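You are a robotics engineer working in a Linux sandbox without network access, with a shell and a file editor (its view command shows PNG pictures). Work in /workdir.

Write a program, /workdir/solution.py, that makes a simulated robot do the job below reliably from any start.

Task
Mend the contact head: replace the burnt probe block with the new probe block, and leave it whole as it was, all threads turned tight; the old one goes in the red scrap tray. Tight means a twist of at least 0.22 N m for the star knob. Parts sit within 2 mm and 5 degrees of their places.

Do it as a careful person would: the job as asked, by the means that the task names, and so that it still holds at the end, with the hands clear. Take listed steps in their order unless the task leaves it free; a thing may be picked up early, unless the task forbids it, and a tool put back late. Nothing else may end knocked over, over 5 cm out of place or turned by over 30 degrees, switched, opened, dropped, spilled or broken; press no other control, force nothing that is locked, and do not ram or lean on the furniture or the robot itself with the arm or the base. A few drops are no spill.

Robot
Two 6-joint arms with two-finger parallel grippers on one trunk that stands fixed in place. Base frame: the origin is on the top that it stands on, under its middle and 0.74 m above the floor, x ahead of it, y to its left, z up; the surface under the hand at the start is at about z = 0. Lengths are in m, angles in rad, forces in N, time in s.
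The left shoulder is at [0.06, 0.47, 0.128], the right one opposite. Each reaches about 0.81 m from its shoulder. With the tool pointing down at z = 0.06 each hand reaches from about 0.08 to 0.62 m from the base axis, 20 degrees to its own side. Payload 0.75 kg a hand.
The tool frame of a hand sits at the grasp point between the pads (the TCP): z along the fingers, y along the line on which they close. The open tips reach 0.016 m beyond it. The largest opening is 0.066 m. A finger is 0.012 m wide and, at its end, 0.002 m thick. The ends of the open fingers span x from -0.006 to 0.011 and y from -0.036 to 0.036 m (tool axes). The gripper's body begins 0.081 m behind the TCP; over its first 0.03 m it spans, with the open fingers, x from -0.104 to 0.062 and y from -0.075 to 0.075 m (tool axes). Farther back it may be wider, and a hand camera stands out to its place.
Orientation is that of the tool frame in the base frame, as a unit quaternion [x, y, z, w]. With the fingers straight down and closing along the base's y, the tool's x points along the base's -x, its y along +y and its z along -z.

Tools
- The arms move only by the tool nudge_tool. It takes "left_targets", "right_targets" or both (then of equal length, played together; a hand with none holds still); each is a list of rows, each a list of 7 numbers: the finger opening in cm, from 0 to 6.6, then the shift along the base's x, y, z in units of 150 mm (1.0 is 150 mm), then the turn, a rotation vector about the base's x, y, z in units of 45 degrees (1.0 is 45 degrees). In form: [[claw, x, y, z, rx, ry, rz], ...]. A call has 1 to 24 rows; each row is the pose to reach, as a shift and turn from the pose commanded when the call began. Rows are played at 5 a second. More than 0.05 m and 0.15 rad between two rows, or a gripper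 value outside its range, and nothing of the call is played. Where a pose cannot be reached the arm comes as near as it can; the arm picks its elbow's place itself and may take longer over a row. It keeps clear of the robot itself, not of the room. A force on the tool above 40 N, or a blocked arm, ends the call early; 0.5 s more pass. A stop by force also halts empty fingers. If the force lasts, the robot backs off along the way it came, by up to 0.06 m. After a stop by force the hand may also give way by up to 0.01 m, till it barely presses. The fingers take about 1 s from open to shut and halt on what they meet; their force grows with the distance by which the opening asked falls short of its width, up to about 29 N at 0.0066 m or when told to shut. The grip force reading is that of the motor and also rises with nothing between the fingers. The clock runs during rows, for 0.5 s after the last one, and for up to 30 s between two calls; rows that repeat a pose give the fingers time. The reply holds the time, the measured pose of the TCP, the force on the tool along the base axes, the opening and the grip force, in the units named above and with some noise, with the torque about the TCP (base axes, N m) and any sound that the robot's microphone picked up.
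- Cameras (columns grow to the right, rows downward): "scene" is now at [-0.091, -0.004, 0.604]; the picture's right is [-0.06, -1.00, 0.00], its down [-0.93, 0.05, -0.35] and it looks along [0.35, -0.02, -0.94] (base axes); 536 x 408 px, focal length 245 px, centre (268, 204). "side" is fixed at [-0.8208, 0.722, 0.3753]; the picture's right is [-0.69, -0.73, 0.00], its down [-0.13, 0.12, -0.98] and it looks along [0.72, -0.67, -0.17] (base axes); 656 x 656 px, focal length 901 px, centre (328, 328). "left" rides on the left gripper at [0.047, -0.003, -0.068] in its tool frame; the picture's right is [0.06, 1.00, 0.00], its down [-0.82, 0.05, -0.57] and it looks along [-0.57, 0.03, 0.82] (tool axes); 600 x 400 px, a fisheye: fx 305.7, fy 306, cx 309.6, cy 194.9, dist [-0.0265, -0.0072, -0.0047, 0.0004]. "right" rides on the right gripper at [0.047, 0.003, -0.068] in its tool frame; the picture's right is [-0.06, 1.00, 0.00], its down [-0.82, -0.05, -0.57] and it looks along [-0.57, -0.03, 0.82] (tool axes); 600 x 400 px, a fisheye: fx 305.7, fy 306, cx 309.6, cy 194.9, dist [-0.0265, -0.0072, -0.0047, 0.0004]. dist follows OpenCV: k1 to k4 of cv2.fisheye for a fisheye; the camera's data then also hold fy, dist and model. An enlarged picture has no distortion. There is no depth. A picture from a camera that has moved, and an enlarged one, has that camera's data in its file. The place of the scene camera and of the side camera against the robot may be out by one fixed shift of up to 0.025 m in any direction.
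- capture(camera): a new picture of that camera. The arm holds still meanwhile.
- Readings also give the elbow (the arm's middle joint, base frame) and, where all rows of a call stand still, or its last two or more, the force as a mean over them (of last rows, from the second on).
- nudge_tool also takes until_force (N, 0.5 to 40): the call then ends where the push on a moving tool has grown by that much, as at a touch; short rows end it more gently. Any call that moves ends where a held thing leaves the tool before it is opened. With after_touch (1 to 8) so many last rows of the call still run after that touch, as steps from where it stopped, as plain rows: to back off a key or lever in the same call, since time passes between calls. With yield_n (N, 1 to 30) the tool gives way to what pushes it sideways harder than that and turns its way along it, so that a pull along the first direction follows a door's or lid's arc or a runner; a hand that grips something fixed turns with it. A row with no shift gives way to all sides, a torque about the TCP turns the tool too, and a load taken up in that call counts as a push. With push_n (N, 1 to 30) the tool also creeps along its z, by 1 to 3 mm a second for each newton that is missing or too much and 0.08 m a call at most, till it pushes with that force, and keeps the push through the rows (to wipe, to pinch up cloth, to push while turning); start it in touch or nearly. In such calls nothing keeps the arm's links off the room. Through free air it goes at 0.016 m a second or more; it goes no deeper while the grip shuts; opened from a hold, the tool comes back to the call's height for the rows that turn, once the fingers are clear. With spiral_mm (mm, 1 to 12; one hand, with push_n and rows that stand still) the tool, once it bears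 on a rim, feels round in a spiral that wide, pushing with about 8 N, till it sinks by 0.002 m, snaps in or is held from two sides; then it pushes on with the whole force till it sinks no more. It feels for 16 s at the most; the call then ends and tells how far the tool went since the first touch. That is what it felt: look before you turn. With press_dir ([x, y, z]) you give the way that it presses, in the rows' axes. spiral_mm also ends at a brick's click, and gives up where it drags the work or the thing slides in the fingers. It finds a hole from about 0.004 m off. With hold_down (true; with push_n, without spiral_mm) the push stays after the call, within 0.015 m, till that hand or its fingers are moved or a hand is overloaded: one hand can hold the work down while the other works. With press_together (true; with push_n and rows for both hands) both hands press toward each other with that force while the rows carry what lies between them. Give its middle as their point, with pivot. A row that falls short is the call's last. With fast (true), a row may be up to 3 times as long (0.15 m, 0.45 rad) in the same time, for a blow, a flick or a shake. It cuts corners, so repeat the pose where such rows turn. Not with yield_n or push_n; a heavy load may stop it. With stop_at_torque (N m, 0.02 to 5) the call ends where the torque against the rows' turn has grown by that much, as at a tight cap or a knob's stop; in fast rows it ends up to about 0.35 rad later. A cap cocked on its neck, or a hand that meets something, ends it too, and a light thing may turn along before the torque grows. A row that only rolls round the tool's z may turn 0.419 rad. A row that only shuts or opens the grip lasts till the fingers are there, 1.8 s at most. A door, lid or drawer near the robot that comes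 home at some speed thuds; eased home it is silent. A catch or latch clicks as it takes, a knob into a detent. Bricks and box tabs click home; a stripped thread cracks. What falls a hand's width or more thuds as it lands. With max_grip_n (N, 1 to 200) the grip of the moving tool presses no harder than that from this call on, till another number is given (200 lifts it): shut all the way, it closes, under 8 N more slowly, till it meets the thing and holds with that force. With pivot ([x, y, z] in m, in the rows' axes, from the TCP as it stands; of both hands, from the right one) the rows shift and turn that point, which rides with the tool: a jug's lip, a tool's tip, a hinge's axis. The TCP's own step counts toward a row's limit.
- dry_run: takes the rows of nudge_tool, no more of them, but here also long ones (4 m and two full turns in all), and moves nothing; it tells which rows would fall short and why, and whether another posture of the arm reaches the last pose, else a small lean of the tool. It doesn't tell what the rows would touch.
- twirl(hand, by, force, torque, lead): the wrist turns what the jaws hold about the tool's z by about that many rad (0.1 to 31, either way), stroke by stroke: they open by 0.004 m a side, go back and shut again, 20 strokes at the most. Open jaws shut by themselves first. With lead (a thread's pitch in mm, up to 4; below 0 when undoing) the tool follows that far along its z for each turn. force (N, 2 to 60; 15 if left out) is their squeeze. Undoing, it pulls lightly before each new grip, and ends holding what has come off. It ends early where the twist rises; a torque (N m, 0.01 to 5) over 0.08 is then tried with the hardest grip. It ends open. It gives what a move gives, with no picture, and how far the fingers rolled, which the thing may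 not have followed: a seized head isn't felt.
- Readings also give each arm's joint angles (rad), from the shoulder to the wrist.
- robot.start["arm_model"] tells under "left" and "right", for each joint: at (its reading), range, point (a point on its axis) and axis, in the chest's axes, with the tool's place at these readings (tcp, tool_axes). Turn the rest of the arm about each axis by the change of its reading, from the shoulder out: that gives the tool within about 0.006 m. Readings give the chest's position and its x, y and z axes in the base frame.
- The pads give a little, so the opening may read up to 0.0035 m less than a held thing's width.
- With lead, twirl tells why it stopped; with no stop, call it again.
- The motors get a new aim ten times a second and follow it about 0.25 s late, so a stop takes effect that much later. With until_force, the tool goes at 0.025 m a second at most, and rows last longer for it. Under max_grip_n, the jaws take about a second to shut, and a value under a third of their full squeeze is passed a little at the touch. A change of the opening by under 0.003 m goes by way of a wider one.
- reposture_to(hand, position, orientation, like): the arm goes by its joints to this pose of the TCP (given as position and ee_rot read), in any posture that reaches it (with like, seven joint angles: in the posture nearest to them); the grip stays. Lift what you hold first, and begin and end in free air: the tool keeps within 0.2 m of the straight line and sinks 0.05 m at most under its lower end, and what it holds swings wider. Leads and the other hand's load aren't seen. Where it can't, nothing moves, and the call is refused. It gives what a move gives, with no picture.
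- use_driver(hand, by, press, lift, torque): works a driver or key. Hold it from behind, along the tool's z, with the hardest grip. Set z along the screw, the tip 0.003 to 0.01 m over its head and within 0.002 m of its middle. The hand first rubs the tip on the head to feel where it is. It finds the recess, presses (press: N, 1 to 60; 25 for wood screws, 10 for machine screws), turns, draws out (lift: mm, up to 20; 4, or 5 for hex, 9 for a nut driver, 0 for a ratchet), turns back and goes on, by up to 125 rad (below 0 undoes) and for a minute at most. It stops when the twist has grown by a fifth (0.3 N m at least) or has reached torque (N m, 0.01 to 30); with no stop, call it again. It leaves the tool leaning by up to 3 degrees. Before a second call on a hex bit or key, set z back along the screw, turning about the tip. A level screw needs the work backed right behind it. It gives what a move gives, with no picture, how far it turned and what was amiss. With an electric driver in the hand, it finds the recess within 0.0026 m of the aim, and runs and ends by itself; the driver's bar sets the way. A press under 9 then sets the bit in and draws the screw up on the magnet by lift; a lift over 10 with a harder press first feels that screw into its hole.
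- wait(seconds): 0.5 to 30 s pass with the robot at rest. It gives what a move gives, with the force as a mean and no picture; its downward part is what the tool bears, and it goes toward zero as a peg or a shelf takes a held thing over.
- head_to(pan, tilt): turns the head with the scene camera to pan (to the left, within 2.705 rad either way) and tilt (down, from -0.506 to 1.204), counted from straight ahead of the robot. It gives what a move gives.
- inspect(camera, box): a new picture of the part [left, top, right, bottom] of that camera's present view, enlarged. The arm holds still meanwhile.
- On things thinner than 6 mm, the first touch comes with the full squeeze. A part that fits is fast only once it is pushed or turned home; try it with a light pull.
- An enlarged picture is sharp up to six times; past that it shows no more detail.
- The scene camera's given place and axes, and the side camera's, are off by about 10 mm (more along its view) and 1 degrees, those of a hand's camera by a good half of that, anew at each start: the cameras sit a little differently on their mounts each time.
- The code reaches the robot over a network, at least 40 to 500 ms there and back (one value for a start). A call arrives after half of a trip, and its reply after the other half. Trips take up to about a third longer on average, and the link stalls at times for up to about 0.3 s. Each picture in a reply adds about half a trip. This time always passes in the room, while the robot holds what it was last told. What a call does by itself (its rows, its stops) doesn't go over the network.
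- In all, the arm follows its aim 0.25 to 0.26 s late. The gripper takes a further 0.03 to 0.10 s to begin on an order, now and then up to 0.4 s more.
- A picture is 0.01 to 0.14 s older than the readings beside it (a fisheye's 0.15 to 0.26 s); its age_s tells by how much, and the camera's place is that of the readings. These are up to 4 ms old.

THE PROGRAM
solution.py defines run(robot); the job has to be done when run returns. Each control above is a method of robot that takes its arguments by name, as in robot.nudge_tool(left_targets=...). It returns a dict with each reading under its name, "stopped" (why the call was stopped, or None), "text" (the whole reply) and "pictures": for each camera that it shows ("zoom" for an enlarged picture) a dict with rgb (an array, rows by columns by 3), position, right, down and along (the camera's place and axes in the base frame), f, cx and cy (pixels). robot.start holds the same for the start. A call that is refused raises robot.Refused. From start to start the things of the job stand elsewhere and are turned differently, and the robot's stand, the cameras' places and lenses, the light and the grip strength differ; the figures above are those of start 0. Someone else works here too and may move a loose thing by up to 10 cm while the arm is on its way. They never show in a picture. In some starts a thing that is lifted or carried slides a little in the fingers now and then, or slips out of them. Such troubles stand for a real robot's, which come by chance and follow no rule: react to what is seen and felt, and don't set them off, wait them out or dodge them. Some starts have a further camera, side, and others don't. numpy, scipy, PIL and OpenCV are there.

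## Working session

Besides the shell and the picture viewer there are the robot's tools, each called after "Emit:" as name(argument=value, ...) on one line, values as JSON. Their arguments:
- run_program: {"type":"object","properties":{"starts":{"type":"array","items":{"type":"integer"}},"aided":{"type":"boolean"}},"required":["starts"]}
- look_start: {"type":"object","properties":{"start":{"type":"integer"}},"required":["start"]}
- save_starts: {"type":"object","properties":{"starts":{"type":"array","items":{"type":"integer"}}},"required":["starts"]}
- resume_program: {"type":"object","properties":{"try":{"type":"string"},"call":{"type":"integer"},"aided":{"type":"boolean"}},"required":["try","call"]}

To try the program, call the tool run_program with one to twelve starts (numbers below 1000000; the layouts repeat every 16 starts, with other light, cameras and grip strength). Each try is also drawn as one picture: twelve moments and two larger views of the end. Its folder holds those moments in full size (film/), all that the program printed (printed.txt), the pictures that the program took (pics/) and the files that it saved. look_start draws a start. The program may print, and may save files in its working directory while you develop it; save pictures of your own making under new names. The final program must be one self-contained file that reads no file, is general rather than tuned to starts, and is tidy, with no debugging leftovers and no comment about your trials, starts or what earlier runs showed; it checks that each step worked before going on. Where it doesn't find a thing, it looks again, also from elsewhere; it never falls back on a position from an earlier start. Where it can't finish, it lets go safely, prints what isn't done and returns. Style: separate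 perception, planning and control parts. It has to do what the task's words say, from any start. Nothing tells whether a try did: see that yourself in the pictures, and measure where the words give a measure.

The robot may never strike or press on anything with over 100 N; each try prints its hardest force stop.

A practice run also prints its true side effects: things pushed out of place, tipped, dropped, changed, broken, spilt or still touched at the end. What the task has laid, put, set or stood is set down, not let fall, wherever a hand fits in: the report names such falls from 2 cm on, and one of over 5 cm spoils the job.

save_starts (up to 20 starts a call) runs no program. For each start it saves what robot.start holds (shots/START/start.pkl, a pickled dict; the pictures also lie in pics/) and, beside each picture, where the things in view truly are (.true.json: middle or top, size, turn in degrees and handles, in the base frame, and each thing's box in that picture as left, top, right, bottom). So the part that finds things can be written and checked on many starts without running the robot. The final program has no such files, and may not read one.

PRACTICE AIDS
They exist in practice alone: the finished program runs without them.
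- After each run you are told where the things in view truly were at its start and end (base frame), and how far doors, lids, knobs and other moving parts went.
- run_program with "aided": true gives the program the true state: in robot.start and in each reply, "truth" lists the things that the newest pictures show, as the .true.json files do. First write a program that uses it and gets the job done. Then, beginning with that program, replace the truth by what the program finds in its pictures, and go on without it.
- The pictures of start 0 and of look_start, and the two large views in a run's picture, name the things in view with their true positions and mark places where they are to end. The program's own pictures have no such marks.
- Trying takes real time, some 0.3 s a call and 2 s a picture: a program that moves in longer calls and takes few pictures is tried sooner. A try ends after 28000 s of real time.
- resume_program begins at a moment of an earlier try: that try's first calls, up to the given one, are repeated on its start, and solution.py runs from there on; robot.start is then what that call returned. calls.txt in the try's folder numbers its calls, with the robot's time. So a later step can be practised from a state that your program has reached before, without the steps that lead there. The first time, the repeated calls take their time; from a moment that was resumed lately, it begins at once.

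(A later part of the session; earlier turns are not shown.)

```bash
def find_loose(picture, camera, thing, spot, others):
    """A loose thing in the direction of a spot, on whatever is there and any side up."""
    eye, sight = camera[:3, 3], spot - camera[:3, 3]
    depth = cast_into(others, apply(inverse(camera), [spot]))[0][0]
    floor = max((eye + depth * sight)[2], 0.0) if np.isfinite(depth) else 0.0

    def hypothesis(up, yaw):
        place = raised(resting(thing, (0, 0), yaw, turn(turn_onto(up, UP))), floor)
        height = apply(place, thing.middle)[2]
        return pose((eye + sight * (height - eye[2]) / sight[2]) * [1, 1, 0]) @ place

    def attempt(look, ups, tilt):
        places = [hypothesis(up, yaw * DEG) for up in ups for yaw in range(0, 360, 15)
                  if yaw * DEG < thing.period - 1e-6 or abs(up[2]) < 1]
        return recognise(picture, camera, alone(look), places, 0.35 * thing.radius + 6 * MM,
                         0.06 * thing.radius, spread(10, 10, 6, tilt, tilt, 15), others)

    tumbled = [up for up in thing.ups if up[2] < 1]
    fits = [attempt(look, [UP], 8 if tumbled else 1) for look in thing.looks]
    for flat in (True, False):
        ups = [up for up in tumbled if (np.abs(up).max() == 1) == flat]
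        if ups and (flat or not max(fits, key=lambda fit: fit.merit).good(0.9)):
            fits.append(attempt(thing, ups, 15))
    return max(fits, key=lambda fit: fit.merit)
E
cat > src/g_track.py <<'E'


# ======================================================================================
# Perception: what is where
# ======================================================================================

IN_ITS_SEAT = spread(0.7, 0.7, 0.5, 0.4, 0.4, 1)
ON_THE_STUD = spread(0.5, 0.5, 1.5, 1, 1, 12)
ON_THE_BENCH = spread(10, 10, 0.5, 0.4, 0.4, 8)
ANYHOW = spread(6, 6, 6, 6, 6, 8)


def nearest_alike(thing, place, wanted):
    """Of the poses in which the thing looks the same as at `place`, the nearest to `wanted`."""
    yaw = yaw_of(inverse(place) @ wanted)
    return place @ upright((0, 0, 0), yaw - wrapped(yaw, thing.period))


def is_near(first, second, distance, angle):
    miss = step_between(first, second)
    return norm(miss[:3]) < distance and norm(miss[3:]) < angle


class World:
    """Where the things are believed to be, in the base frame.

    A held part is not listed, nor is one that was not seen where it should be.
    `taken` lists spots of the bench on which something unknown lies.
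    """

    def __init__(self, shoulders):
        self.stand = make_stand(shoulders)
        self.poses = {self.stand: np.eye(4)}
        self.taken = []

    def note(self, thing, place):
        """Enters a pose, made exact if the thing stands upright on the bench."""
        self.poses[thing] = place
        if abs(place[2, 3]) < 8 * MM and tilt_of(place) < 5 * DEG and not self.is_in_tray(thing):
            self.poses[thing] = upright((*place[:2, 3], 0), yaw_of(place))

    def seat(self, part):
        return self.poses[HEAD] @ part.seat

    def seen_from(self, camera, *left_out):
        return [(body, inverse(camera) @ place) for body, place in self.poses.items()
                if body not in left_out]

    def gap(self, points, *left_out):
        """How far the nearest of the points is from the things, the bench not counted."""
        return min(body.gap(apply(inverse(place), points)) for body, place in self.poses.items()
                   if body not in left_out)

    def underside(self, thing):
        return apply(self.poses[thing], thing.corners)[:, 2].min()

    def knob_height(self):
        """How far the knob is above its seat."""
        return self.poses[KNOB][2, 3] - self.seat(KNOB)[2, 3]

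    def is_knob_on_stud(self):
        place = inverse(self.seat(KNOB)) @ self.poses[KNOB]
        return (norm(place[:2, 3]) < 2.5 * MM and tilt_of(place) < 7 * DEG
                and -2 * MM < place[2, 3] < THREAD_LENGTH + 2 * MM)

    def is_seated(self, part):
        if part is KNOB:
            return self.is_knob_on_stud() and self.knob_height() < 1.5 * MM
        return is_near(self.seat(part), self.poses[part], 2 * MM, 4.5 * DEG)

    def is_in_tray(self, thing):
        if thing is TRAY or TRAY not in self.poses:
            return False
        corners = apply(inverse(self.poses[TRAY]) @ self.poses[thing], thing.corners)
        return bool(np.all(np.abs(corners[:, :2]) < TRAY.size[:2] / 2)
                    and corners[:, 2].min() < 14 * MM)

    def doubt_of(self, thing):
        """How far a thing may be from its believed pose, by what it rests on."""
        place = self.poses[thing]
        if thing is KNOB and self.is_knob_on_stud():
            return ON_THE_STUD
        if thing is not TRAY and self.is_seated(thing):
            return IN_ITS_SEAT
        return ON_THE_BENCH if abs(place[2, 3]) < MM and tilt_of(place) < DEG else ANYHOW


class Surveyor:
    """Finds things with the scene camera. `askew` corrects that camera's given pose."""

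    def __init__(self, link, world):
        self.link, self.world, self.askew = link, world, np.eye(4)

    def enlarged(self, overview, spot, size):
        """A picture of what is within `size` of a spot."""
        seen = apply(inverse(self.askew @ overview.pose), spot)
        limit = np.array(overview.rgb.shape[1::-1])
        half = np.clip(size * overview.focal / seen[2], 30, limit.min() / 2)
        centre = np.clip(overview.project(seen), half, limit - half)
        return self.link.picture('scene', [*(centre - half), *(centre + half)])

    def correct(self, change):
        """Moves the camera, and with it all that it has found."""
        self.askew = change @ self.askew
        self.world.poses.update({body: change @ place for body, place in self.world.poses.items()
                                 if body is not self.world.stand})

    def find_head(self):
        """Finds the leaflet and the head, and by the head how far the camera's pose is out."""
        overview, poses = self.link.picture('scene'), self.world.poses
        fit = find_leaflet(overview)
        if fit.good(0.4):
            poses[LEAFLET] = overview.pose @ fit.placed
        others = self.world.seen_from(overview.pose)
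        for spot in likely_spots(overview, overview.pose, HEAD, others):
            picture = self.enlarged(overview, spot, 0.19)
            fit = find_head(picture, spot)
            if fit.good(0.55, 150):
                place = poses[HEAD] = picture.pose @ fit.placed
                self.correct(upright((*place[:2, 3], 0), yaw_of(place)) @ inverse(place))
                poses.update({part: self.world.seat(part) for part in (BURNT, BAR, KNOB)})
                return True
        return False

    def find(self, thing):
        overview = self.link.picture('scene')
        camera = self.askew @ overview.pose
        for spot in likely_spots(overview, camera, thing, self.world.seen_from(camera, thing)):
            picture = self.enlarged(overview, spot, thing.radius + 0.04)
            near = self.askew @ picture.pose
            fit = find_loose(picture, near, thing, spot, self.world.seen_from(near, thing))
            if fit.good(0.65, 60):
                self.world.note(thing, near @ fit.placed)
                return True
        return False


class Tracker:
    """What the pictures of one hand tell: where its tool truly is and how it holds its load.

    The true pose differs from the reading by `offset` and by the turn `skew` about the
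    TCP. Both change slowly with the arm's posture, so their `doubt` grows as it moves.
    """

    def __init__(self, world):
        self.world = world
        self.read, self.opening, self.read_when_seen = None, 0.0, None
        self.offset, self.skew = np.zeros(3), np.eye(3)
        self.doubt = spread(20, 20, 7, 3, 3, 3)
        self.mount = None
        self.load, self.hold = None, None
        self.load_seen = self.head_seen = False

    @property
    def tool(self):
        return pose(self.read[:3, 3] + self.offset, self.skew @ self.read[:3, :3])

    @property
    def camera(self):
        return self.tool @ self.mount

    def reading_for(self, tool):
        return pose(tool[:3, 3] - self.offset, self.skew.T @ tool[:3, :3])

    def others(self, thing):
        """All that may be in the picture besides `thing`, in the camera's frame."""
        in_hand = fingers_at(self.opening)
        if self.load not in (None, thing):
            in_hand.append((self.load, self.hold))
        return (self.world.seen_from(self.camera, thing)
                + [(body, inverse(self.mount) @ place) for body, place in in_hand])

    def calibrate(self, picture):
        """Finds how the camera sits on the hand, from the open fingers."""
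        guess, fingers = inverse(picture.pose) @ self.read, fingers_at(self.opening)
        guesses = [backed(guess, z * MM) for z in (-8, -4, 0, 4, 8)]
        shifts = grid(guess, (15 * MM, 15 * MM), 1.5 * MM)
        starts = [start for _, start in search_shape(picture, fingers, guesses, shifts, 1.5 * MM)]
        fit = best_fit(picture, fingers, starts, spread(7, 7, 7, 0.6, 0.6, 0.6), guess=guess)
        if fit.good(0.6, 100):
            self.mount = inverse(fit.placed)
        return fit.good(0.6, 100)

    def present_doubt(self):
        if self.read_when_seen is None:
            return self.doubt
        moved = step_between(self.read_when_seen, self.read)
        way, angle = norm(moved[:3]), norm(moved[3:])
        shift, tilt = min(0.4 + 30 * way + 2 * angle, 9), min(0.2 + 8 * way + 1.2 * angle, 3)
        return self.doubt + spread(shift, shift, shift, tilt, tilt, tilt)

    def sight(self, picture, thing):
        """Fits a thing near its believed place and corrects that place and the tool's pose.

        What the picture shows to be amiss is shared out between them by their doubts.
        """
        place, doubt = self.world.poses[thing], self.present_doubt()
        own_doubt = 0 if thing is HEAD else self.world.doubt_of(thing)
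        link = -step_change(inverse(pose(self.tool[:3, 3])) @ place)
        guess, both = inverse(self.camera) @ place, link @ doubt @ link.T + own_doubt
        fit = locate(picture, thing, guess, both, self.others(thing))
        if not fit.good(0.65 if own_doubt is ANYHOW else 0.55):
            return False
        gain = doubt @ link.T @ np.linalg.inv(both)
        for _ in range(3 if thing is HEAD else 1):
            step = gain @ step_between(inverse(self.camera) @ place, fit.placed)
            self.offset, self.skew = self.offset + step[:3], turn(step[3:]) @ self.skew
        left = np.linalg.inv(np.linalg.inv(both) + fit.information)
        self.doubt, self.read_when_seen = doubt + gain @ (left - both) @ gain.T, self.read
        if thing is not HEAD:
            self.world.note(thing, self.camera @ fit.placed)
        return True

    def sight_load(self, picture):
        """Fits the held part, which may have slid or swivelled between the pads."""
        link = step_change(pose(-PAD) @ self.hold)
        doubt = link @ spread(4, 0.8, 3, 1.5, 8, 2) @ link.T
        fit = locate(picture, self.load, inverse(self.mount) @ self.hold, doubt,
                     self.others(self.load))
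        if fit.good():
            self.hold = self.mount @ fit.placed
        return fit.good()

    def update(self, picture):
        """Takes from a picture the hold on the load and, near the head, the tool's pose."""
        self.load_seen = self.load is not None and self.sight_load(picture)
        near = norm((self.tool[:3, 3] - apply(self.world.poses[HEAD], HEAD.middle))[:2]) < 0.11
        self.head_seen = near and self.sight(picture, HEAD)

    def discover(self, picture, part):
        """Searches the whole picture for a part."""
        others = self.others(part)
        for spot in likely_spots(picture, self.camera, part, others, 2):
            fit = find_loose(picture, self.camera, part, spot, others)
            if fit.good(0.75, 60):
                self.world.note(part, self.camera @ fit.placed)
                return True
        return False

    def sees_bare_bench(self, picture, spot, radius):
        """Whether the picture shows nothing but the bench round a spot."""
        points = np.r_[spot[:2], 0.01] + grid(np.eye(3), (radius, radius), 4 * MM)
        tone, inside = bench_tones(picture, self.camera, points[None])
        hidden = np.isfinite(cast_into(self.others(None), apply(inverse(self.camera), points))[0])
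        strange = (tone[0, :, 1] > STUFF_TONES[BENCH, 1] + 0.35) & (tone[0, :, 0] > 2.6)
        return (strange & inside[0] & ~hidden).sum() < 25
E
cat > src/h_plan.py <<'E'


# ======================================================================================
# Planning: grasps, free places and routes
# ======================================================================================

FULLY_OPEN = 66 * MM
MOST_LEAN = 38 * DEG
OVER_LOOSE_THINGS = 42 * MM

# `tool` is in the part's frame; `depth` is how far the fingers reach down past the part.
Grasp = namedtuple('Grasp', 'tool width opening depth')


def wrist_angle(shoulder, tool):
    """About where the last joint stands with the tool at this pose."""
    out = tool[:2, 3] - shoulder[:2]
    return wrapped(np.arctan2(out[1], out[0]) - heading(tool))


def straight(shoulder, start, goal, pace=25 * MM, spin=0.13):
    """Poses along a straight line, rolling the way round that the wrist has room for."""
    swing = wrapped(heading(goal) - heading(start))
    change = wrist_angle(shoulder, goal) - wrist_angle(shoulder, start)
    if abs(change + swing) > np.pi and abs(swing) > 20 * DEG:
        swing -= 2 * np.pi * np.sign(swing)
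    shift = goal[:3, 3] - start[:3, 3]
    lean = turn_vector(turn([0, 0, -swing]) @ goal[:3, :3] @ start[:3, :3].T)
    count = int(max(norm(shift) / pace, (abs(swing) + norm(lean)) / spin)) + 1
    return [pose(start[:3, 3] + share * shift,
                 turn([0, 0, share * swing]) @ turn(share * lean) @ start[:3, :3])
            for share in np.arange(1, count + 1) / count]


def through(shoulder, stops, **pace):
    return [each for a, b in zip(stops, stops[1:]) for each in straight(shoulder, a, b, **pace)]


def hovering(tool, points):
    """The tool raised so that its points (in its own frame) pass over all loose things."""
    return raised(tool, max(OVER_LOOSE_THINGS - apply(tool, points)[:, 2].min(), 0))


def suits_the_seat(part, hold):
    """Whether the part, held like this, can be put in its seat with the head in view."""
    tool = inverse(nearest_alike(part, hold, inverse(part.usual_grasp)))
    return tool_lean(tool) < 17 * DEG and abs(wrapped(heading(tool) - 90 * DEG)) < 32 * DEG


def pinch_poses(part, place):
    """All poses of the tool at the part's level pinches, with the pinch's width."""
    for axis, point, width in part.pinches:
        across = place[:3, :3] @ axis
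        if abs(across[2]) < np.sin(35 * DEG):
            down = (across * across[2] - UP) / np.sqrt(1 - across[2] ** 2)
            for side, lean in product((1, -1), (0, 12, -12, 24, -24, 36, -36)):
                axes = np.c_[np.cross(side * across, down), side * across, down]
                yield pose(apply(place, point), axes @ turn([0, lean * DEG, 0])) @ pose(-PAD), width


def grasp_options(world, shoulder, part):
    """Grasps that touch nothing, the best first.

    The best are those with which the part can go into its seat, or else be stood upright.
    """
    place, options = world.poses[part], []
    for tool, width in pinch_poses(part, place):
        wrist, inner = abs(wrist_angle(shoulder, tool)), inverse(place) @ tool
        if wrist > 168 * DEG:
            continue
        cost = wrist / np.pi + (width - part.pinches[0][2]) ** 2 / (20 * MM) ** 2
        cost += 2 * abs(tool[2, 1]) + 0.5 * (part is KNOB and width > part.pinches[0][2])
        if part is BURNT:
            cost += tool_lean(tool) / (20 * DEG)
        else:
            cost += tool_lean(inner) / (20 * DEG) + 2 * (not suits_the_seat(part, inverse(inner)))
        for squeeze, (room, rise) in enumerate(((24, 0), (24, 4), (12, 0), (12, 4))):
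            opening = min(width + room * MM, FULLY_OPEN)
            points = gripper_points(opening)
            low = apply(tool, points)[:, 2].min()
            goal = backed(tool, max(rise * MM, (1.5 * MM - low) / -tool[2, 2]))
            depth = FINGER_TIP - apply(inverse(goal) @ place, part.hull)[:, 2].min()
            way = np.vstack([apply(backed(goal, back), points) for back in (0, depth / 2, depth)])
            if low > -4 * MM and world.gap(way, part) > 1.5 * MM:
                grasp = Grasp(inverse(place) @ goal, width, opening, depth)
                options.append((cost + 0.4 * squeeze, grasp))
                break
    return [grasp for _, grasp in sorted(options, key=lambda option: option[0])]


def best_stance(hold):
    """The held part's attitude that is nearest to upright within the lean of the tool."""
    lean = turn_onto(inverse(hold)[:3, 2], -UP)
    return turn(lean * max(1 - MOST_LEAN / max(norm(lean), 1e-9), 0))


def parking_options(world, shoulder, part, hold):
    """Poses in which to stand the held part on the bench, well clear of all else."""
    head, stance, options = world.poses[HEAD][:3, 3], best_stance(hold), []
    for spot in head + grid(np.eye(3), (0.12, 0.24), 0.02):
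        if spot[0] < 0.04 or not 0.22 < norm((spot - shoulder)[:2]) < 0.45:
            continue
        room = world.gap(spot + grid(np.eye(3), (0.02, 0.02), 0.02) + [0, 0, 0.0122])
        if room < 0.03 or any(norm((spot - other)[:2]) < 0.09 for other in world.taken):
            continue
        for yaw in np.arange(-3, 5) * 45 * DEG:
            place = resting(part, spot, yaw, stance)
            tools = [place @ inverse(hold), resting(part, spot, yaw) @ part.usual_grasp]
            wrist = max(abs(wrist_angle(shoulder, tool)) for tool in tools)
            if wrist < 140 * DEG:
                cost = 0.3 * norm(spot - head) - min(room, 0.06) + 0.01 * wrist + 0.004 * abs(yaw)
                options.append((cost, place, tools))
    points, tried = gripper_points(FULLY_OPEN), []
    for _, place, tools in sorted(options, key=lambda option: option[0]):
        if (not any(is_near(place, other, 0.05, 20 * DEG) for other in tried)
                and min(world.gap(apply(tool, points)) for tool in tools) > 0.02):
            tried.append(place)
            yield place


def tray_options(world, held):
    """Poses for the burnt block, now at `held`, in the middle of the tray's floor."""
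    return [raised(resting(BURNT, world.poses[TRAY][:3, 3], yaw * DEG, held[:3, :3]), TRAY_FLOOR)
            for yaw in (0, 45, -45, 90, -90, 180)]


def route_options(world, shoulder, points, start, goal):
    """Lists of stops on which the tool's points keep clear of all things, the lowest first."""
    ends = start[2, 3], goal[2, 3]
    heights = [min(ends)] + [max(ends) + rise for rise in (0, 0.015, 0.03, 0.05, 0.08, 0.12)]
    middle = (start[:3, 3] + goal[:3, 3]) / 2
    detours = [[pose(middle + [x, 0, 0], end[:3, :3])]
               for x in (0.05, -0.05) for end in (goal, start)]
    for detour, height in product([[]] + detours, heights):
        stops = [hovering(raised(stop, max(height - stop[2, 3], 0)), points)
                 for stop in [start] + detour + [goal]]
        if all(world.gap(apply(each, points)) > 13 * MM
               for each in through(shoulder, stops, pace=15 * MM, spin=0.2)):
            yield stops + [goal]


def viewpoints(world, shoulder):
    """Poses from which a hand's camera sees the head and the bench round it."""
    middle, side = apply(world.poses[HEAD], HEAD.middle), np.sign(shoulder[1])
    views = ((0, 0.05, -90), (0, 0.1, -90), (0.07, 0.13, -90), (0, 0.22, -90), (0, 0.05, 0),
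             (0, 0.22, 0))
    return [tool_down((middle[0] + x, middle[1] + side * y, 0.17), side * yaw * DEG)
            for x, y, yaw in views]
E
cat > src/i_arm.py <<'E'


# ======================================================================================
# Control: moving an arm
# ======================================================================================

ROWS_A_CALL, SHIFT_UNIT, TURN_UNIT = 24, 0.15, 45 * DEG
HAND_VIEW, FINGER_VIEW = [155, 0, 465, 310], [150, 40, 470, 360]


class Trouble(Exception):
    """A step didn't work out; looking again and trying anew may mend it."""


class Link:
    """The robot with its newest readings."""

    def __init__(self, robot):
        self.robot, self.readings = robot, robot.start

    def call(self, control, **arguments):
        try:
            reply = getattr(self.robot, control)(**arguments)
        except self.robot.Refused as refusal:
            raise Trouble(f'{control} was refused: {refusal}') from refusal
        if 'left_position' in reply:
            self.readings = reply
        return reply

    def shoulder(self, side):
        joints = self.robot.start['arm_model'][side]
        return np.array(joints['point'][0]) + self.robot.start['chest position']

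    def picture(self, camera, box=None):
        if box is None:
            return Picture(self.call('capture', camera=camera)['pictures'][camera])
        reply = self.call('inspect', camera=camera, box=[int(round(edge)) for edge in box])
        return Picture(reply['pictures']['zoom'])


class Arm:
    """Moves one arm. Poses are true ones; its tracker turns them into readings."""

    def __init__(self, link, side, world):
        self.link, self.side, self.world, self.tracker = link, side, world, Tracker(world)
        self.shoulder = link.shoulder(side)
        self.opening, self.held_width = FULLY_OPEN, 0.0
        self.refresh()
        nearly_down = is_near(tool_down(self.tool[:3, 3]), self.tool, MM, 3 * DEG)
        self.aim = (tool_down((0, 0, 0)) if nearly_down else self.tool)[:3, :3]

    def reading(self, name):
        return np.array(self.link.readings[f'{self.side}_{name}'], float)

    def refresh(self):
        rotation = Rotation.from_quat(self.reading('ee_rot')).as_matrix()
        self.tracker.read = pose(self.reading('position'), rotation)
        self.tracker.opening = float(self.reading('gripper_width'))

    @property
    def tool(self):
        return self.tracker.tool

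    @property
    def load(self):
        return self.tracker.load

    def push(self, way):
        """The force against a move along `way`, the joints' friction included."""
        return -float(self.reading('ft_force') @ way)

    def twist(self):
        """The torque against a clockwise roll, the last joint's friction included."""
        return -float(self.reading('wrist_torque') @ self.tracker.read[:3, 2])

    def rows(self, origin, readings):
        """Rows that lead from `origin` through poses, all as the readings would give them.

        The turns are made about the axes of the commanded pose, which the arm trails,
        and they run on past half a turn.
        """
        trail, last, rows = self.aim @ origin[:3, :3].T, np.zeros(3), []
        for each in readings:
            vector = trail @ turn_vector(each[:3, :3] @ origin[:3, :3].T)
            if norm(vector - last) > np.pi:
                vector *= 1 - 2 * np.pi / max(norm(vector), 1e-9)
            shift, last = (each[:3, 3] - origin[:3, 3]) / SHIFT_UNIT, vector
            rows.append([self.opening * 100, *shift.tolist(), *(vector / TURN_UNIT).tolist()])
        return rows

    def follow(self, poses, **options):
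        """Plays the poses. Gives why the robot stopped early, or None."""
        origin, poses = self.tracker.read, [self.tracker.reading_for(each) for each in poses]
        while poses:
            some, poses = poses[:ROWS_A_CALL], poses[ROWS_A_CALL:]
            rows = self.rows(origin, some)
            reply = self.link.call('nudge_tool', **{f'{self.side}_targets': rows}, **options)
            self.refresh()
            self.aim, origin = turn(np.array(rows[-1][4:]) * TURN_UNIT) @ self.aim, some[-1]
            if reply['stopped']:
                self.aim = self.tracker.read[:3, :3]
                return reply['stopped']
        return None

    def can_pass(self, stops):
        """Whether the arm can pass the stops without meeting the robot or a joint's end."""
        poses = through(self.shoulder, [self.tool] + stops)
        some = np.unique(np.linspace(0, len(poses) - 1, ROWS_A_CALL).round().astype(int))
        rows = self.rows(self.tracker.read, [self.tracker.reading_for(poses[k]) for k in some])
        reply = self.link.call('dry_run', **{f'{self.side}_targets': rows})
        return 'fall short' not in reply['text']

    def go(self, goal, **pace):
        stopped = self.follow(straight(self.shoulder, self.tool, goal, **pace))
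        if self.load and self.tracker.opening < self.held_width - 8 * MM:
            name, self.tracker.load = self.load.name, None
            raise Trouble(f'the {name} slipped out of the fingers')
        if stopped:
            raise Trouble(f'the {self.side} arm was stopped: {stopped}')

    def settle(self, goal, within=1 * MM, tries=2, **pace):
        """Goes to the goal again and again, as the soft joints come to rest short of it."""
        for _ in range(tries):
            if not is_near(self.tool, goal, within, within / (100 * MM)):
                self.go(goal, **pace)

    def advance(self, goal, step, press, way=-UP):
        """Feels its way to the goal along `way`. Gives whether something bars it first."""
        def left():
            return (goal[:3, 3] - self.tool[:3, 3]) @ way
        free = [max(self.push(way), 0.0)]
        for _ in range(int(left() / step) + 10):
            before = left()
            if before < 1.2 * MM:
                break
            self.go(pose(-way * max(before - step, 0)) @ goal)
            if before - left() > min(step, before) / 2:
                free.append(self.push(way))
            elif self.push(way) > np.median(free) + press:
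                return True
        return False

    def draw_up(self, height, pull):
        """Draws the load straight up. Gives False, back at the start, if it is held fast."""
        start, free = self.tool, max(self.push(UP), 0.0)
        for _ in range(int(height / (3 * MM)) + 4):
            risen = self.tool[2, 3] - start[2, 3]
            if risen > height - 2 * MM:
                break
            self.go(raised(start, min(risen + (4 * MM if risen < 3 * MM else 8 * MM), height)))
            if self.push(UP) > free + pull and self.tool[2, 3] - start[2, 3] < risen + MM:
                self.go(raised(start, -self.push(UP) * 0.4 * MM))
                return False
        return True

    def withdraw(self, distance=35 * MM):
        """Draws the open fingers back, at first in short steps so that they keep their line."""
        start = self.tool
        for back in (4 * MM, 9 * MM, 16 * MM, distance):
            self.go(backed(start, back))

    def roll(self, angle, **options):
        """Turns the tool about its own z, clockwise as seen from above."""
        count = int(abs(angle) / 0.3) + 1
        self.follow([self.tool @ upright((0, 0, 0), angle * (k + 1) / count)
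                     for k in range(count)], **options)

    def set_opening(self, opening):
        self.opening = min(opening, FULLY_OPEN)
        self.follow([self.tool])

    def shut_on(self, part, width):
        self.set_opening(0.0)
        self.held_width = self.tracker.opening
        if not -4 * MM < self.held_width - width < 6 * MM:
            self.set_opening(max(width, self.held_width) + 20 * MM)
            raise Trouble(f'the fingers did not shut well on the {part.name}')
E
cat > src/j_hand.py <<'E'


# ======================================================================================
# Control: handling parts by sight
# ======================================================================================

class Hand(Arm):
    """An arm that finds its way, and picks and places parts by what its camera sees."""

    def bulk(self):
        """Points on the hand and its load, in the tool's frame."""
        points = gripper_points(max(self.opening, self.tracker.opening))
        if self.load:
            points = np.vstack([points, apply(self.tracker.hold, self.load.surface)])
        return points

    def travel(self, goal):
        routes = route_options(self.world, self.shoulder, self.bulk(), self.tool, goal)
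        for stops in islice(routes, 10):
            if self.can_pass(stops):
                for stop in stops:
                    self.settle(stop, 6 * MM)
                return
        raise Trouble(f'no clear way was found for the {self.side} hand')

    def can_reach(self, *stops):
        """A rough test, by a way from above, of whether the arm gets to some poses."""
        above = raised(stops[0], max(0.15 - stops[0][2, 3], 0))
        return self.can_pass([raised(self.tool, max(0.15 - self.tool[2, 3], 0)), above, *stops])

    def rest_pose(self):
        """Out of the other hand's way and of the scene camera's view; a load is kept low."""
        if self.load:
            return tool_down((0.29, self.shoulder[1], 0.09))
        return tool_down((0.24, 0.85 * self.shoulder[1], 0.28))

    def park(self):
        if norm((self.tool - self.rest_pose())[:3, 3]) > 0.05:
            self.travel(self.rest_pose())

    def back_off(self):
        """Gets clear of whatever the hand was busy with."""
        if not self.load and self.opening == 0:
            self.set_opening(self.tracker.opening + 20 * MM)
        if self.tool[2, 3] < 0.11:
            self.go(raised(self.tool, 4 * MM))
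            self.go(raised(self.tool, 20 * MM), pace=10 * MM)

    def look(self):
        picture = self.link.picture(self.side, HAND_VIEW)
        self.tracker.update(picture)
        return picture

    def look_at(self, thing):
        """Gives whether a thing is about where it should be, and corrects its pose.

        If it isn't there, it is looked for in the rest of the picture or else forgotten.
        """
        picture = self.look()
        if self.tracker.sight(picture, thing):
            return True
        del self.world.poses[thing]
        if thing is not TRAY:
            self.tracker.discover(picture, thing)
        return False

    def make_sure_of(self, thing):
        if not self.look_at(thing):
            raise Trouble(f'the {thing.name} is not where it was')

    def get_bearings(self):
        """Finds how the hand's camera sits and, from above the head, where the hand truly is."""
        tracker = self.tracker
        self.set_opening(FULLY_OPEN)
        for view in viewpoints(self.world, self.shoulder)[:3]:
            self.travel(view)
            if tracker.mount is None:
                tracker.calibrate(self.link.picture(self.side, FINGER_VIEW))
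            if tracker.mount is not None:
                if tracker.sight(self.link.picture(self.side, HAND_VIEW), HEAD):
                    return
        raise Trouble(f'the {self.side} hand did not see the head')

    def search_for(self, part):
        """Looks for a part from several places with the hand's own camera."""
        for view in filter(self.can_reach, viewpoints(self.world, self.shoulder)):
            self.travel(view)
            if self.tracker.discover(self.look(), part):
                return True
        return False

    def hover_over(self, part):
        """Chooses a grasp and goes above it; chooses anew if the part lies otherwise."""
        for _ in range(3):
            place = self.world.poses[part]
            for grasp in grasp_options(self.world, self.shoulder, part)[:30]:
                near = backed(place @ grasp.tool, grasp.depth + 6 * MM)
                if self.can_reach(raised(near, 25 * MM), near, place @ grasp.tool):
                    break
            else:
                del self.world.poses[part]
                raise Trouble(f'no way was found to grip the {part.name}')
            self.set_opening(grasp.opening)
            self.travel(hovering(raised(near, 25 * MM), self.bulk()))
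            self.make_sure_of(part)
            if is_near(place, self.world.poses[part], 10 * MM, 8 * DEG):
                break
        return grasp

    def pick(self, part):
        poses, grasp = self.world.poses, self.hover_over(part)
        self.settle(backed(poses[part] @ grasp.tool, grasp.depth + 6 * MM), 2 * MM)
        self.make_sure_of(part)
        goal = poses[part] @ grasp.tool
        self.advance(goal, 7 * MM, 9, goal[:3, 2])
        self.make_sure_of(part)
        goal = poses[part] @ grasp.tool
        if not is_near(self.tool, goal, 6 * MM, 10 * DEG):
            raise Trouble(f'the fingers did not get round the {part.name}')
        self.settle(goal, 1.5 * MM)
        self.shut_on(part, grasp.width)

        seat, height = self.world.seat(part), 20 * MM
        if norm((poses[part] - seat)[:2, 3]) < 35 * MM:
            height = max(height, seat[2, 3] + part.entry + 10 * MM - self.world.underside(part))
        hold = inverse(self.tool) @ poses.pop(part)
        self.tracker.load = part
        self.tracker.hold = nearest_alike(part, hold, inverse(part.usual_grasp))
        if not self.draw_up(height, 14):
            self.release()
            raise Trouble(f'the {part.name} did not come free')
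        self.look()

    def release(self):
        """Lets go of a load that stands on something, and looks at it from a little higher."""
        part = self.load
        self.go(raised(self.tool, 1 * MM))
        self.world.note(part, self.tool @ self.tracker.hold)
        self.tracker.load = None
        self.set_opening(self.held_width + 22 * MM)
        self.withdraw()
        self.look_at(part)

    def set_down(self, place):
        """Lowers the load till it bears on something, about at `place`, and lets go."""
        goal = place @ inverse(self.tracker.hold)
        if not self.advance(raised(goal, 8 * MM), 8 * MM, 12):
            self.advance(raised(goal, -14 * MM), 2 * MM, 3)
        self.release()

    def carry_over(self, places, height):
        """Carries the load to above the first of the places that the arm reaches."""
        for place in islice(places, 12):
            goal = place @ inverse(self.tracker.hold)
            if self.can_reach(raised(goal, height), goal):
                self.travel(raised(goal, height))
                return place
        raise Trouble(f'no place was found for the {self.load.name}')

    def stand_aside(self):
        """Stands the load on a free spot of the bench, as upright as the grasp allows."""
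        part = self.load
        places = parking_options(self.world, self.shoulder, part, self.tracker.hold)
        place = self.carry_over(places, OVER_LOOSE_THINGS)
        spot = apply(place, part.middle)
        if not self.tracker.sees_bare_bench(self.look(), spot, part.radius):
            self.world.taken.append(spot)
            raise Trouble('something is in the way')
        self.set_down(place)

    def set_down_here(self):
        held = self.tool @ self.tracker.hold
        self.set_down(raised(held, -apply(held, self.load.hull)[:, 2].min()))

    def put_in_tray(self):
        poses = self.world.poses
        tray = poses[TRAY]
        place = self.carry_over(tray_options(self.world, self.tool @ self.tracker.hold), 46 * MM)
        self.make_sure_of(TRAY)
        place = pose((poses[TRAY] - tray)[:3, 3]) @ place
        self.settle(raised(place @ inverse(self.tracker.hold), 42 * MM), 4 * MM)
        self.set_down(place)

    def insert(self, rest):
        """Lowers the load into its seat till it stands `rest` above its final place.

        Gives whether it went in; if not, it is still held.
        """
        part, tracker = self.load, self.tracker
        seat = self.world.seat(part)

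        def goal(height, aside=(0, 0)):
            return seat @ pose((*np.multiply(aside, MM), height)) @ inverse(tracker.hold)

        self.travel(goal(max(part.entry + 22 * MM, 0.09 - part.seat[2, 3])))
        self.look()
        for aside in ((0, 0), (0, 0), (0, 1.2), (0, -1.2), (1.2, 0), (-1.2, 0)):
            self.settle(goal(part.entry + 13 * MM), 2 * MM, tries=3, pace=10 * MM)
            self.look()
            for height in (10, 8, 6):
                self.go(goal(part.entry + height * MM, aside))
            self.look()
            if not (tracker.head_seen and tracker.load_seen and suits_the_seat(part, tracker.hold)):
                return False
            self.advance(goal(rest - 5 * MM, aside), 2 * MM, 8)
            self.look()
            miss = step_between(raised(seat, rest), self.tool @ tracker.hold)
            if norm(miss[:2]) < 3 * MM and miss[2] < 2 * MM and norm(miss[3:5]) < 5 * DEG:
                self.release()
                return True
            self.draw_up(part.entry + 13 * MM - rest - miss[2], 25)
        return False


class KnobTurner:
    """Turns the star knob on its stud, stroke by stroke, and watches its height."""

    STROKE, OPENING = 120 * DEG, 48 * MM
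    TIGHT = 0.38  # N m over the running friction: well above the 0.22 N m that are asked for

    def __init__(self, hand):
        self.hand, self.world = hand, hand.world

    def grip_pose(self, back=0.0):
        """The tool over the stud with its pads on two flats, rolled `back` from its view."""
        seat = self.world.seat(KNOB)
        yaw = wrapped(yaw_of(inverse(seat) @ self.world.poses[KNOB]) - 10 * DEG, KNOB.period)
        return seat @ tool_down((0, 0, self.world.knob_height() + 26.5 * MM), 100 * DEG + yaw - back)

    def see_height(self):
        self.hand.make_sure_of(KNOB)
        if not self.world.is_knob_on_stud():
            raise Trouble('the star knob is not on the stud')
        return self.world.knob_height()

    def measure(self):
        self.hand.settle(self.grip_pose(), 2 * MM, spin=0.14)
        return self.see_height()

    def reach(self):
        self.hand.set_opening(self.OPENING)
        self.hand.travel(raised(self.grip_pose(), 35 * MM))
        self.see_height()
        self.hand.settle(raised(self.grip_pose(), 18 * MM), 2 * MM)
        return self.measure()

    def grip(self, back=0.0):
        self.hand.settle(self.grip_pose(back), 1.2 * MM, tries=4, spin=0.14)
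        self.hand.shut_on(KNOB, KNOB.pinches[0][2])
        return heading(self.hand.tool)

    def let_go(self, gripped_at):
        """Opens, and moves the knob's believed pose along its thread."""
        turned, height = wrapped(heading(self.hand.tool) - gripped_at), self.world.knob_height()
        self.hand.set_opening(self.OPENING)
        rise = np.clip(height + PITCH * turned / (2 * np.pi), 0, THREAD_LENGTH) - height
        self.world.poses[KNOB] = self.world.poses[KNOB] @ upright((0, 0, rise), turned)

    def stroke(self, direction, **options):
        """One stroke, down the thread for direction 1 and up for -1. Gives the twist."""
        gripped_at = self.grip(0.0 if direction > 0 else self.STROKE)
        self.hand.roll(direction * self.STROKE, **options)
        twist = self.hand.twist()
        self.let_go(gripped_at)
        return twist

    def undo(self):
        """Turns the knob up till it rides loose on the stud's end."""
        height = self.reach()
        for _ in range(14):
            last = height > THREAD_LENGTH - 0.45 * MM
            for _ in range(2 if last else 3):
                self.stroke(-1)
            before, height = height, self.measure()
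            if last or (height > THREAD_LENGTH - 1.5 * MM and height < before + 0.4 * MM):
                self.hand.withdraw(25 * MM)
                return
        raise Trouble('the star knob does not come off')

    def run_down(self):
        """Turns the knob down to near its seat. Gives the twist that this takes."""
        height, twists = self.reach(), []
        for count in range(14):
            strokes = min(int((height - 0.3 * MM) / (PITCH * self.STROKE / (2 * np.pi))), 3)
            if strokes < 1:
                return np.median(twists) if twists else 0.1
            if count > 2 and height > THREAD_LENGTH - 1 * MM:
                self.hand.withdraw(25 * MM)
                self.hand.pick(KNOB)
                raise Trouble('the star knob does not take the thread')
            twists += [self.stroke(1, stop_at_torque=0.4) for _ in range(strokes)]
            height = self.measure()
        raise Trouble('the star knob does not run down its thread')

    def tighten(self):
        """Gives the twist that the knob took, over the friction."""
        friction = self.run_down()
        for _ in range(6):
            gripped_at = self.grip()
            for _ in range(15):
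                self.hand.roll(self.STROKE / 15)
                twist = self.hand.twist() - friction
                if twist > self.TIGHT:
                    self.hand.roll(-1.5 * DEG)
                    self.let_go(gripped_at)
                    self.hand.withdraw()
                    return twist
            self.let_go(gripped_at)
            self.measure()
        raise Trouble('the star knob does not get tight')
E
cat > src/k_job.py <<'E'


# ======================================================================================
# The job
# ======================================================================================

class Job:
    """The steps. Each begins from what is known, so that it can simply be tried again."""

    def __init__(self, robot):
        self.link = Link(robot)
        self.world = World([self.link.shoulder(side) for side in ('left', 'right')])
        self.surveyor = Surveyor(self.link, self.world)
        self.hands = [Hand(self.link, side, self.world) for side in ('left', 'right')]
        self.left, self.right = self.hands
        self.turner = KnobTurner(self.right)

    def know(self, thing, hand):
        """Finds a thing whose place isn't known: by the scene camera, else by the hand's."""
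        if thing in self.world.poses:
            return
        for each in self.hands:
            each.park()
        if not (self.surveyor.find(thing) or hand.search_for(thing)):
            raise Trouble(f'the {thing.name} was not found')

    def find_head(self):
        if HEAD in self.world.poses:
            return
        for hand in self.hands:
            hand.go(raised(hand.tool, max(0.31 - hand.tool[2, 3], 0.0)))
            hand.go(raised(hand.rest_pose(), 0.03))
        for pan, tilt in ((0, 1.15), (0, 0.95), (0.15, 1.2), (-0.15, 1.2)):
            self.link.call('head_to', pan=pan, tilt=tilt)
            if self.surveyor.find_head():
                return
        raise Trouble('the contact head was not found')

    def get_ready(self):
        """Finds the things, and moves the world's frame to where the right arm feels it."""
        self.find_head()
        for thing in (TRAY, NEW):
            self.surveyor.find(thing)
        self.right.get_bearings()
        shift = -self.right.tracker.offset * [1, 1, 0]
        self.surveyor.correct(pose(shift))
        self.right.tracker.offset += shift

    def take_off(self, part):
        hand = self.right
        if not hand.load:
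            self.know(part, hand)
            if self.world.underside(part) < 8 * MM:
                return
            if part is KNOB and self.world.is_knob_on_stud():
                self.turner.undo()
            hand.pick(part)
        hand.stand_aside()

    def scrap_burnt_block(self):
        hand = self.left
        self.right.park()
        if hand.tracker.read_when_seen is None:
            hand.get_bearings()
        self.know(TRAY, hand)
        if not hand.load:
            self.know(BURNT, hand)
            if self.world.is_in_tray(BURNT):
                return
            hand.pick(BURNT)
        hand.put_in_tray()
        self.know(BURNT, hand)
        if not self.world.is_in_tray(BURNT):
            raise Trouble('the burnt probe block is not in the tray')

    def put_on(self, part):
        """Seats a part. One that lies or is held wrongly is first stood aside and taken anew."""
        hand = self.right
        self.left.park()
        for _ in range(6):
            if not hand.load:
                self.know(part, hand)
                if self.world.is_knob_on_stud() if part is KNOB else self.world.is_seated(part):
                    return
                hand.pick(part)
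            rest = THREAD_LENGTH if part is KNOB else 0.0
            if not (suits_the_seat(part, hand.tracker.hold) and hand.insert(rest)):
                hand.stand_aside()
        raise Trouble(f'the {part.name} is not in its seat')

    def screw_on_knob(self):
        self.put_on(KNOB)
        print(f'the star knob is tight at about {self.turner.tighten():.2f} N m')

    def check_head(self):
        hand = self.right
        for part in (KNOB, BAR, NEW):
            self.know(part, hand)
            hand.travel(self.world.poses[HEAD] @ tool_down((0, 0.01, 0.13), 90 * DEG))
            if not (hand.look_at(part) and self.world.is_seated(part)):
                raise Trouble(f'the {part.name} was not seen in its seat')

    def persist(self, step, tries=8):
        for attempt in range(tries):
            try:
                if attempt:
                    for hand in self.hands:
                        hand.back_off()
                step()
                return True
            except Trouble as trouble:
                print(trouble)
        return False

    def clear_away(self):
        for hand in self.hands:
            for let_go in (hand.stand_aside, hand.set_down_here):
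                self.persist(lambda: hand.load and let_go(), 2)
            self.persist(hand.park, 3)

    def steps(self):
        return [('find the contact head', self.get_ready),
                ('take off the star knob', lambda: self.take_off(KNOB)),
                ('take off the clamp bar', lambda: self.take_off(BAR)),
                ('put the burnt probe block in the tray', self.scrap_burnt_block),
                ('seat the new probe block', lambda: self.put_on(NEW)),
                ('put on the clamp bar', lambda: self.put_on(BAR)),
                ('screw on the star knob', self.screw_on_knob),
                ('check the head', self.check_head)]

    def do(self):
        steps = self.steps()
        while steps and self.persist(steps[0][1]):
            steps.pop(0)
        self.clear_away()
        if steps:
            print('not done: ' + '; '.join(name for name, _ in steps))
        else:
            print('the contact head is mended')


def run(robot):
    Job(robot).do()
E
python3 - <<'E'
p='/workdir/src/c_shapes.py'; s=open(p).read()
s=s.replace("PAD = np.array([4, 0, 9]) * MM\n","PAD, FINGER_TIP = np.array([4, 0, 9]) * MM, 16 * MM\nTRAY_FLOOR = 4 * MM\n")
s=s.replace("prism(oblong(-61, 61, -71, 71, 3), 4, 36, 'red', hollow=True, tracked=False)]","prism(oblong(-61, 61, -71, 71, 3), TRAY_FLOOR / MM, 36, 'red', hollow=True,\n                    tracked=False)]")
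open(p,'w').write(s)
E
dev/mk.sh src/*.py; python3 -c "import solution"; python3 -m pyflakes solution.py 2>&1 | head; awk 'length>100' solution.py; wc -l solution.py
```

```text
python3.13: No module named pyflakes
        return seat @ tool_down((0, 0, self.world.knob_height() + 26.5 * MM), 100 * DEG + yaw - back)
1751 solution.py
```

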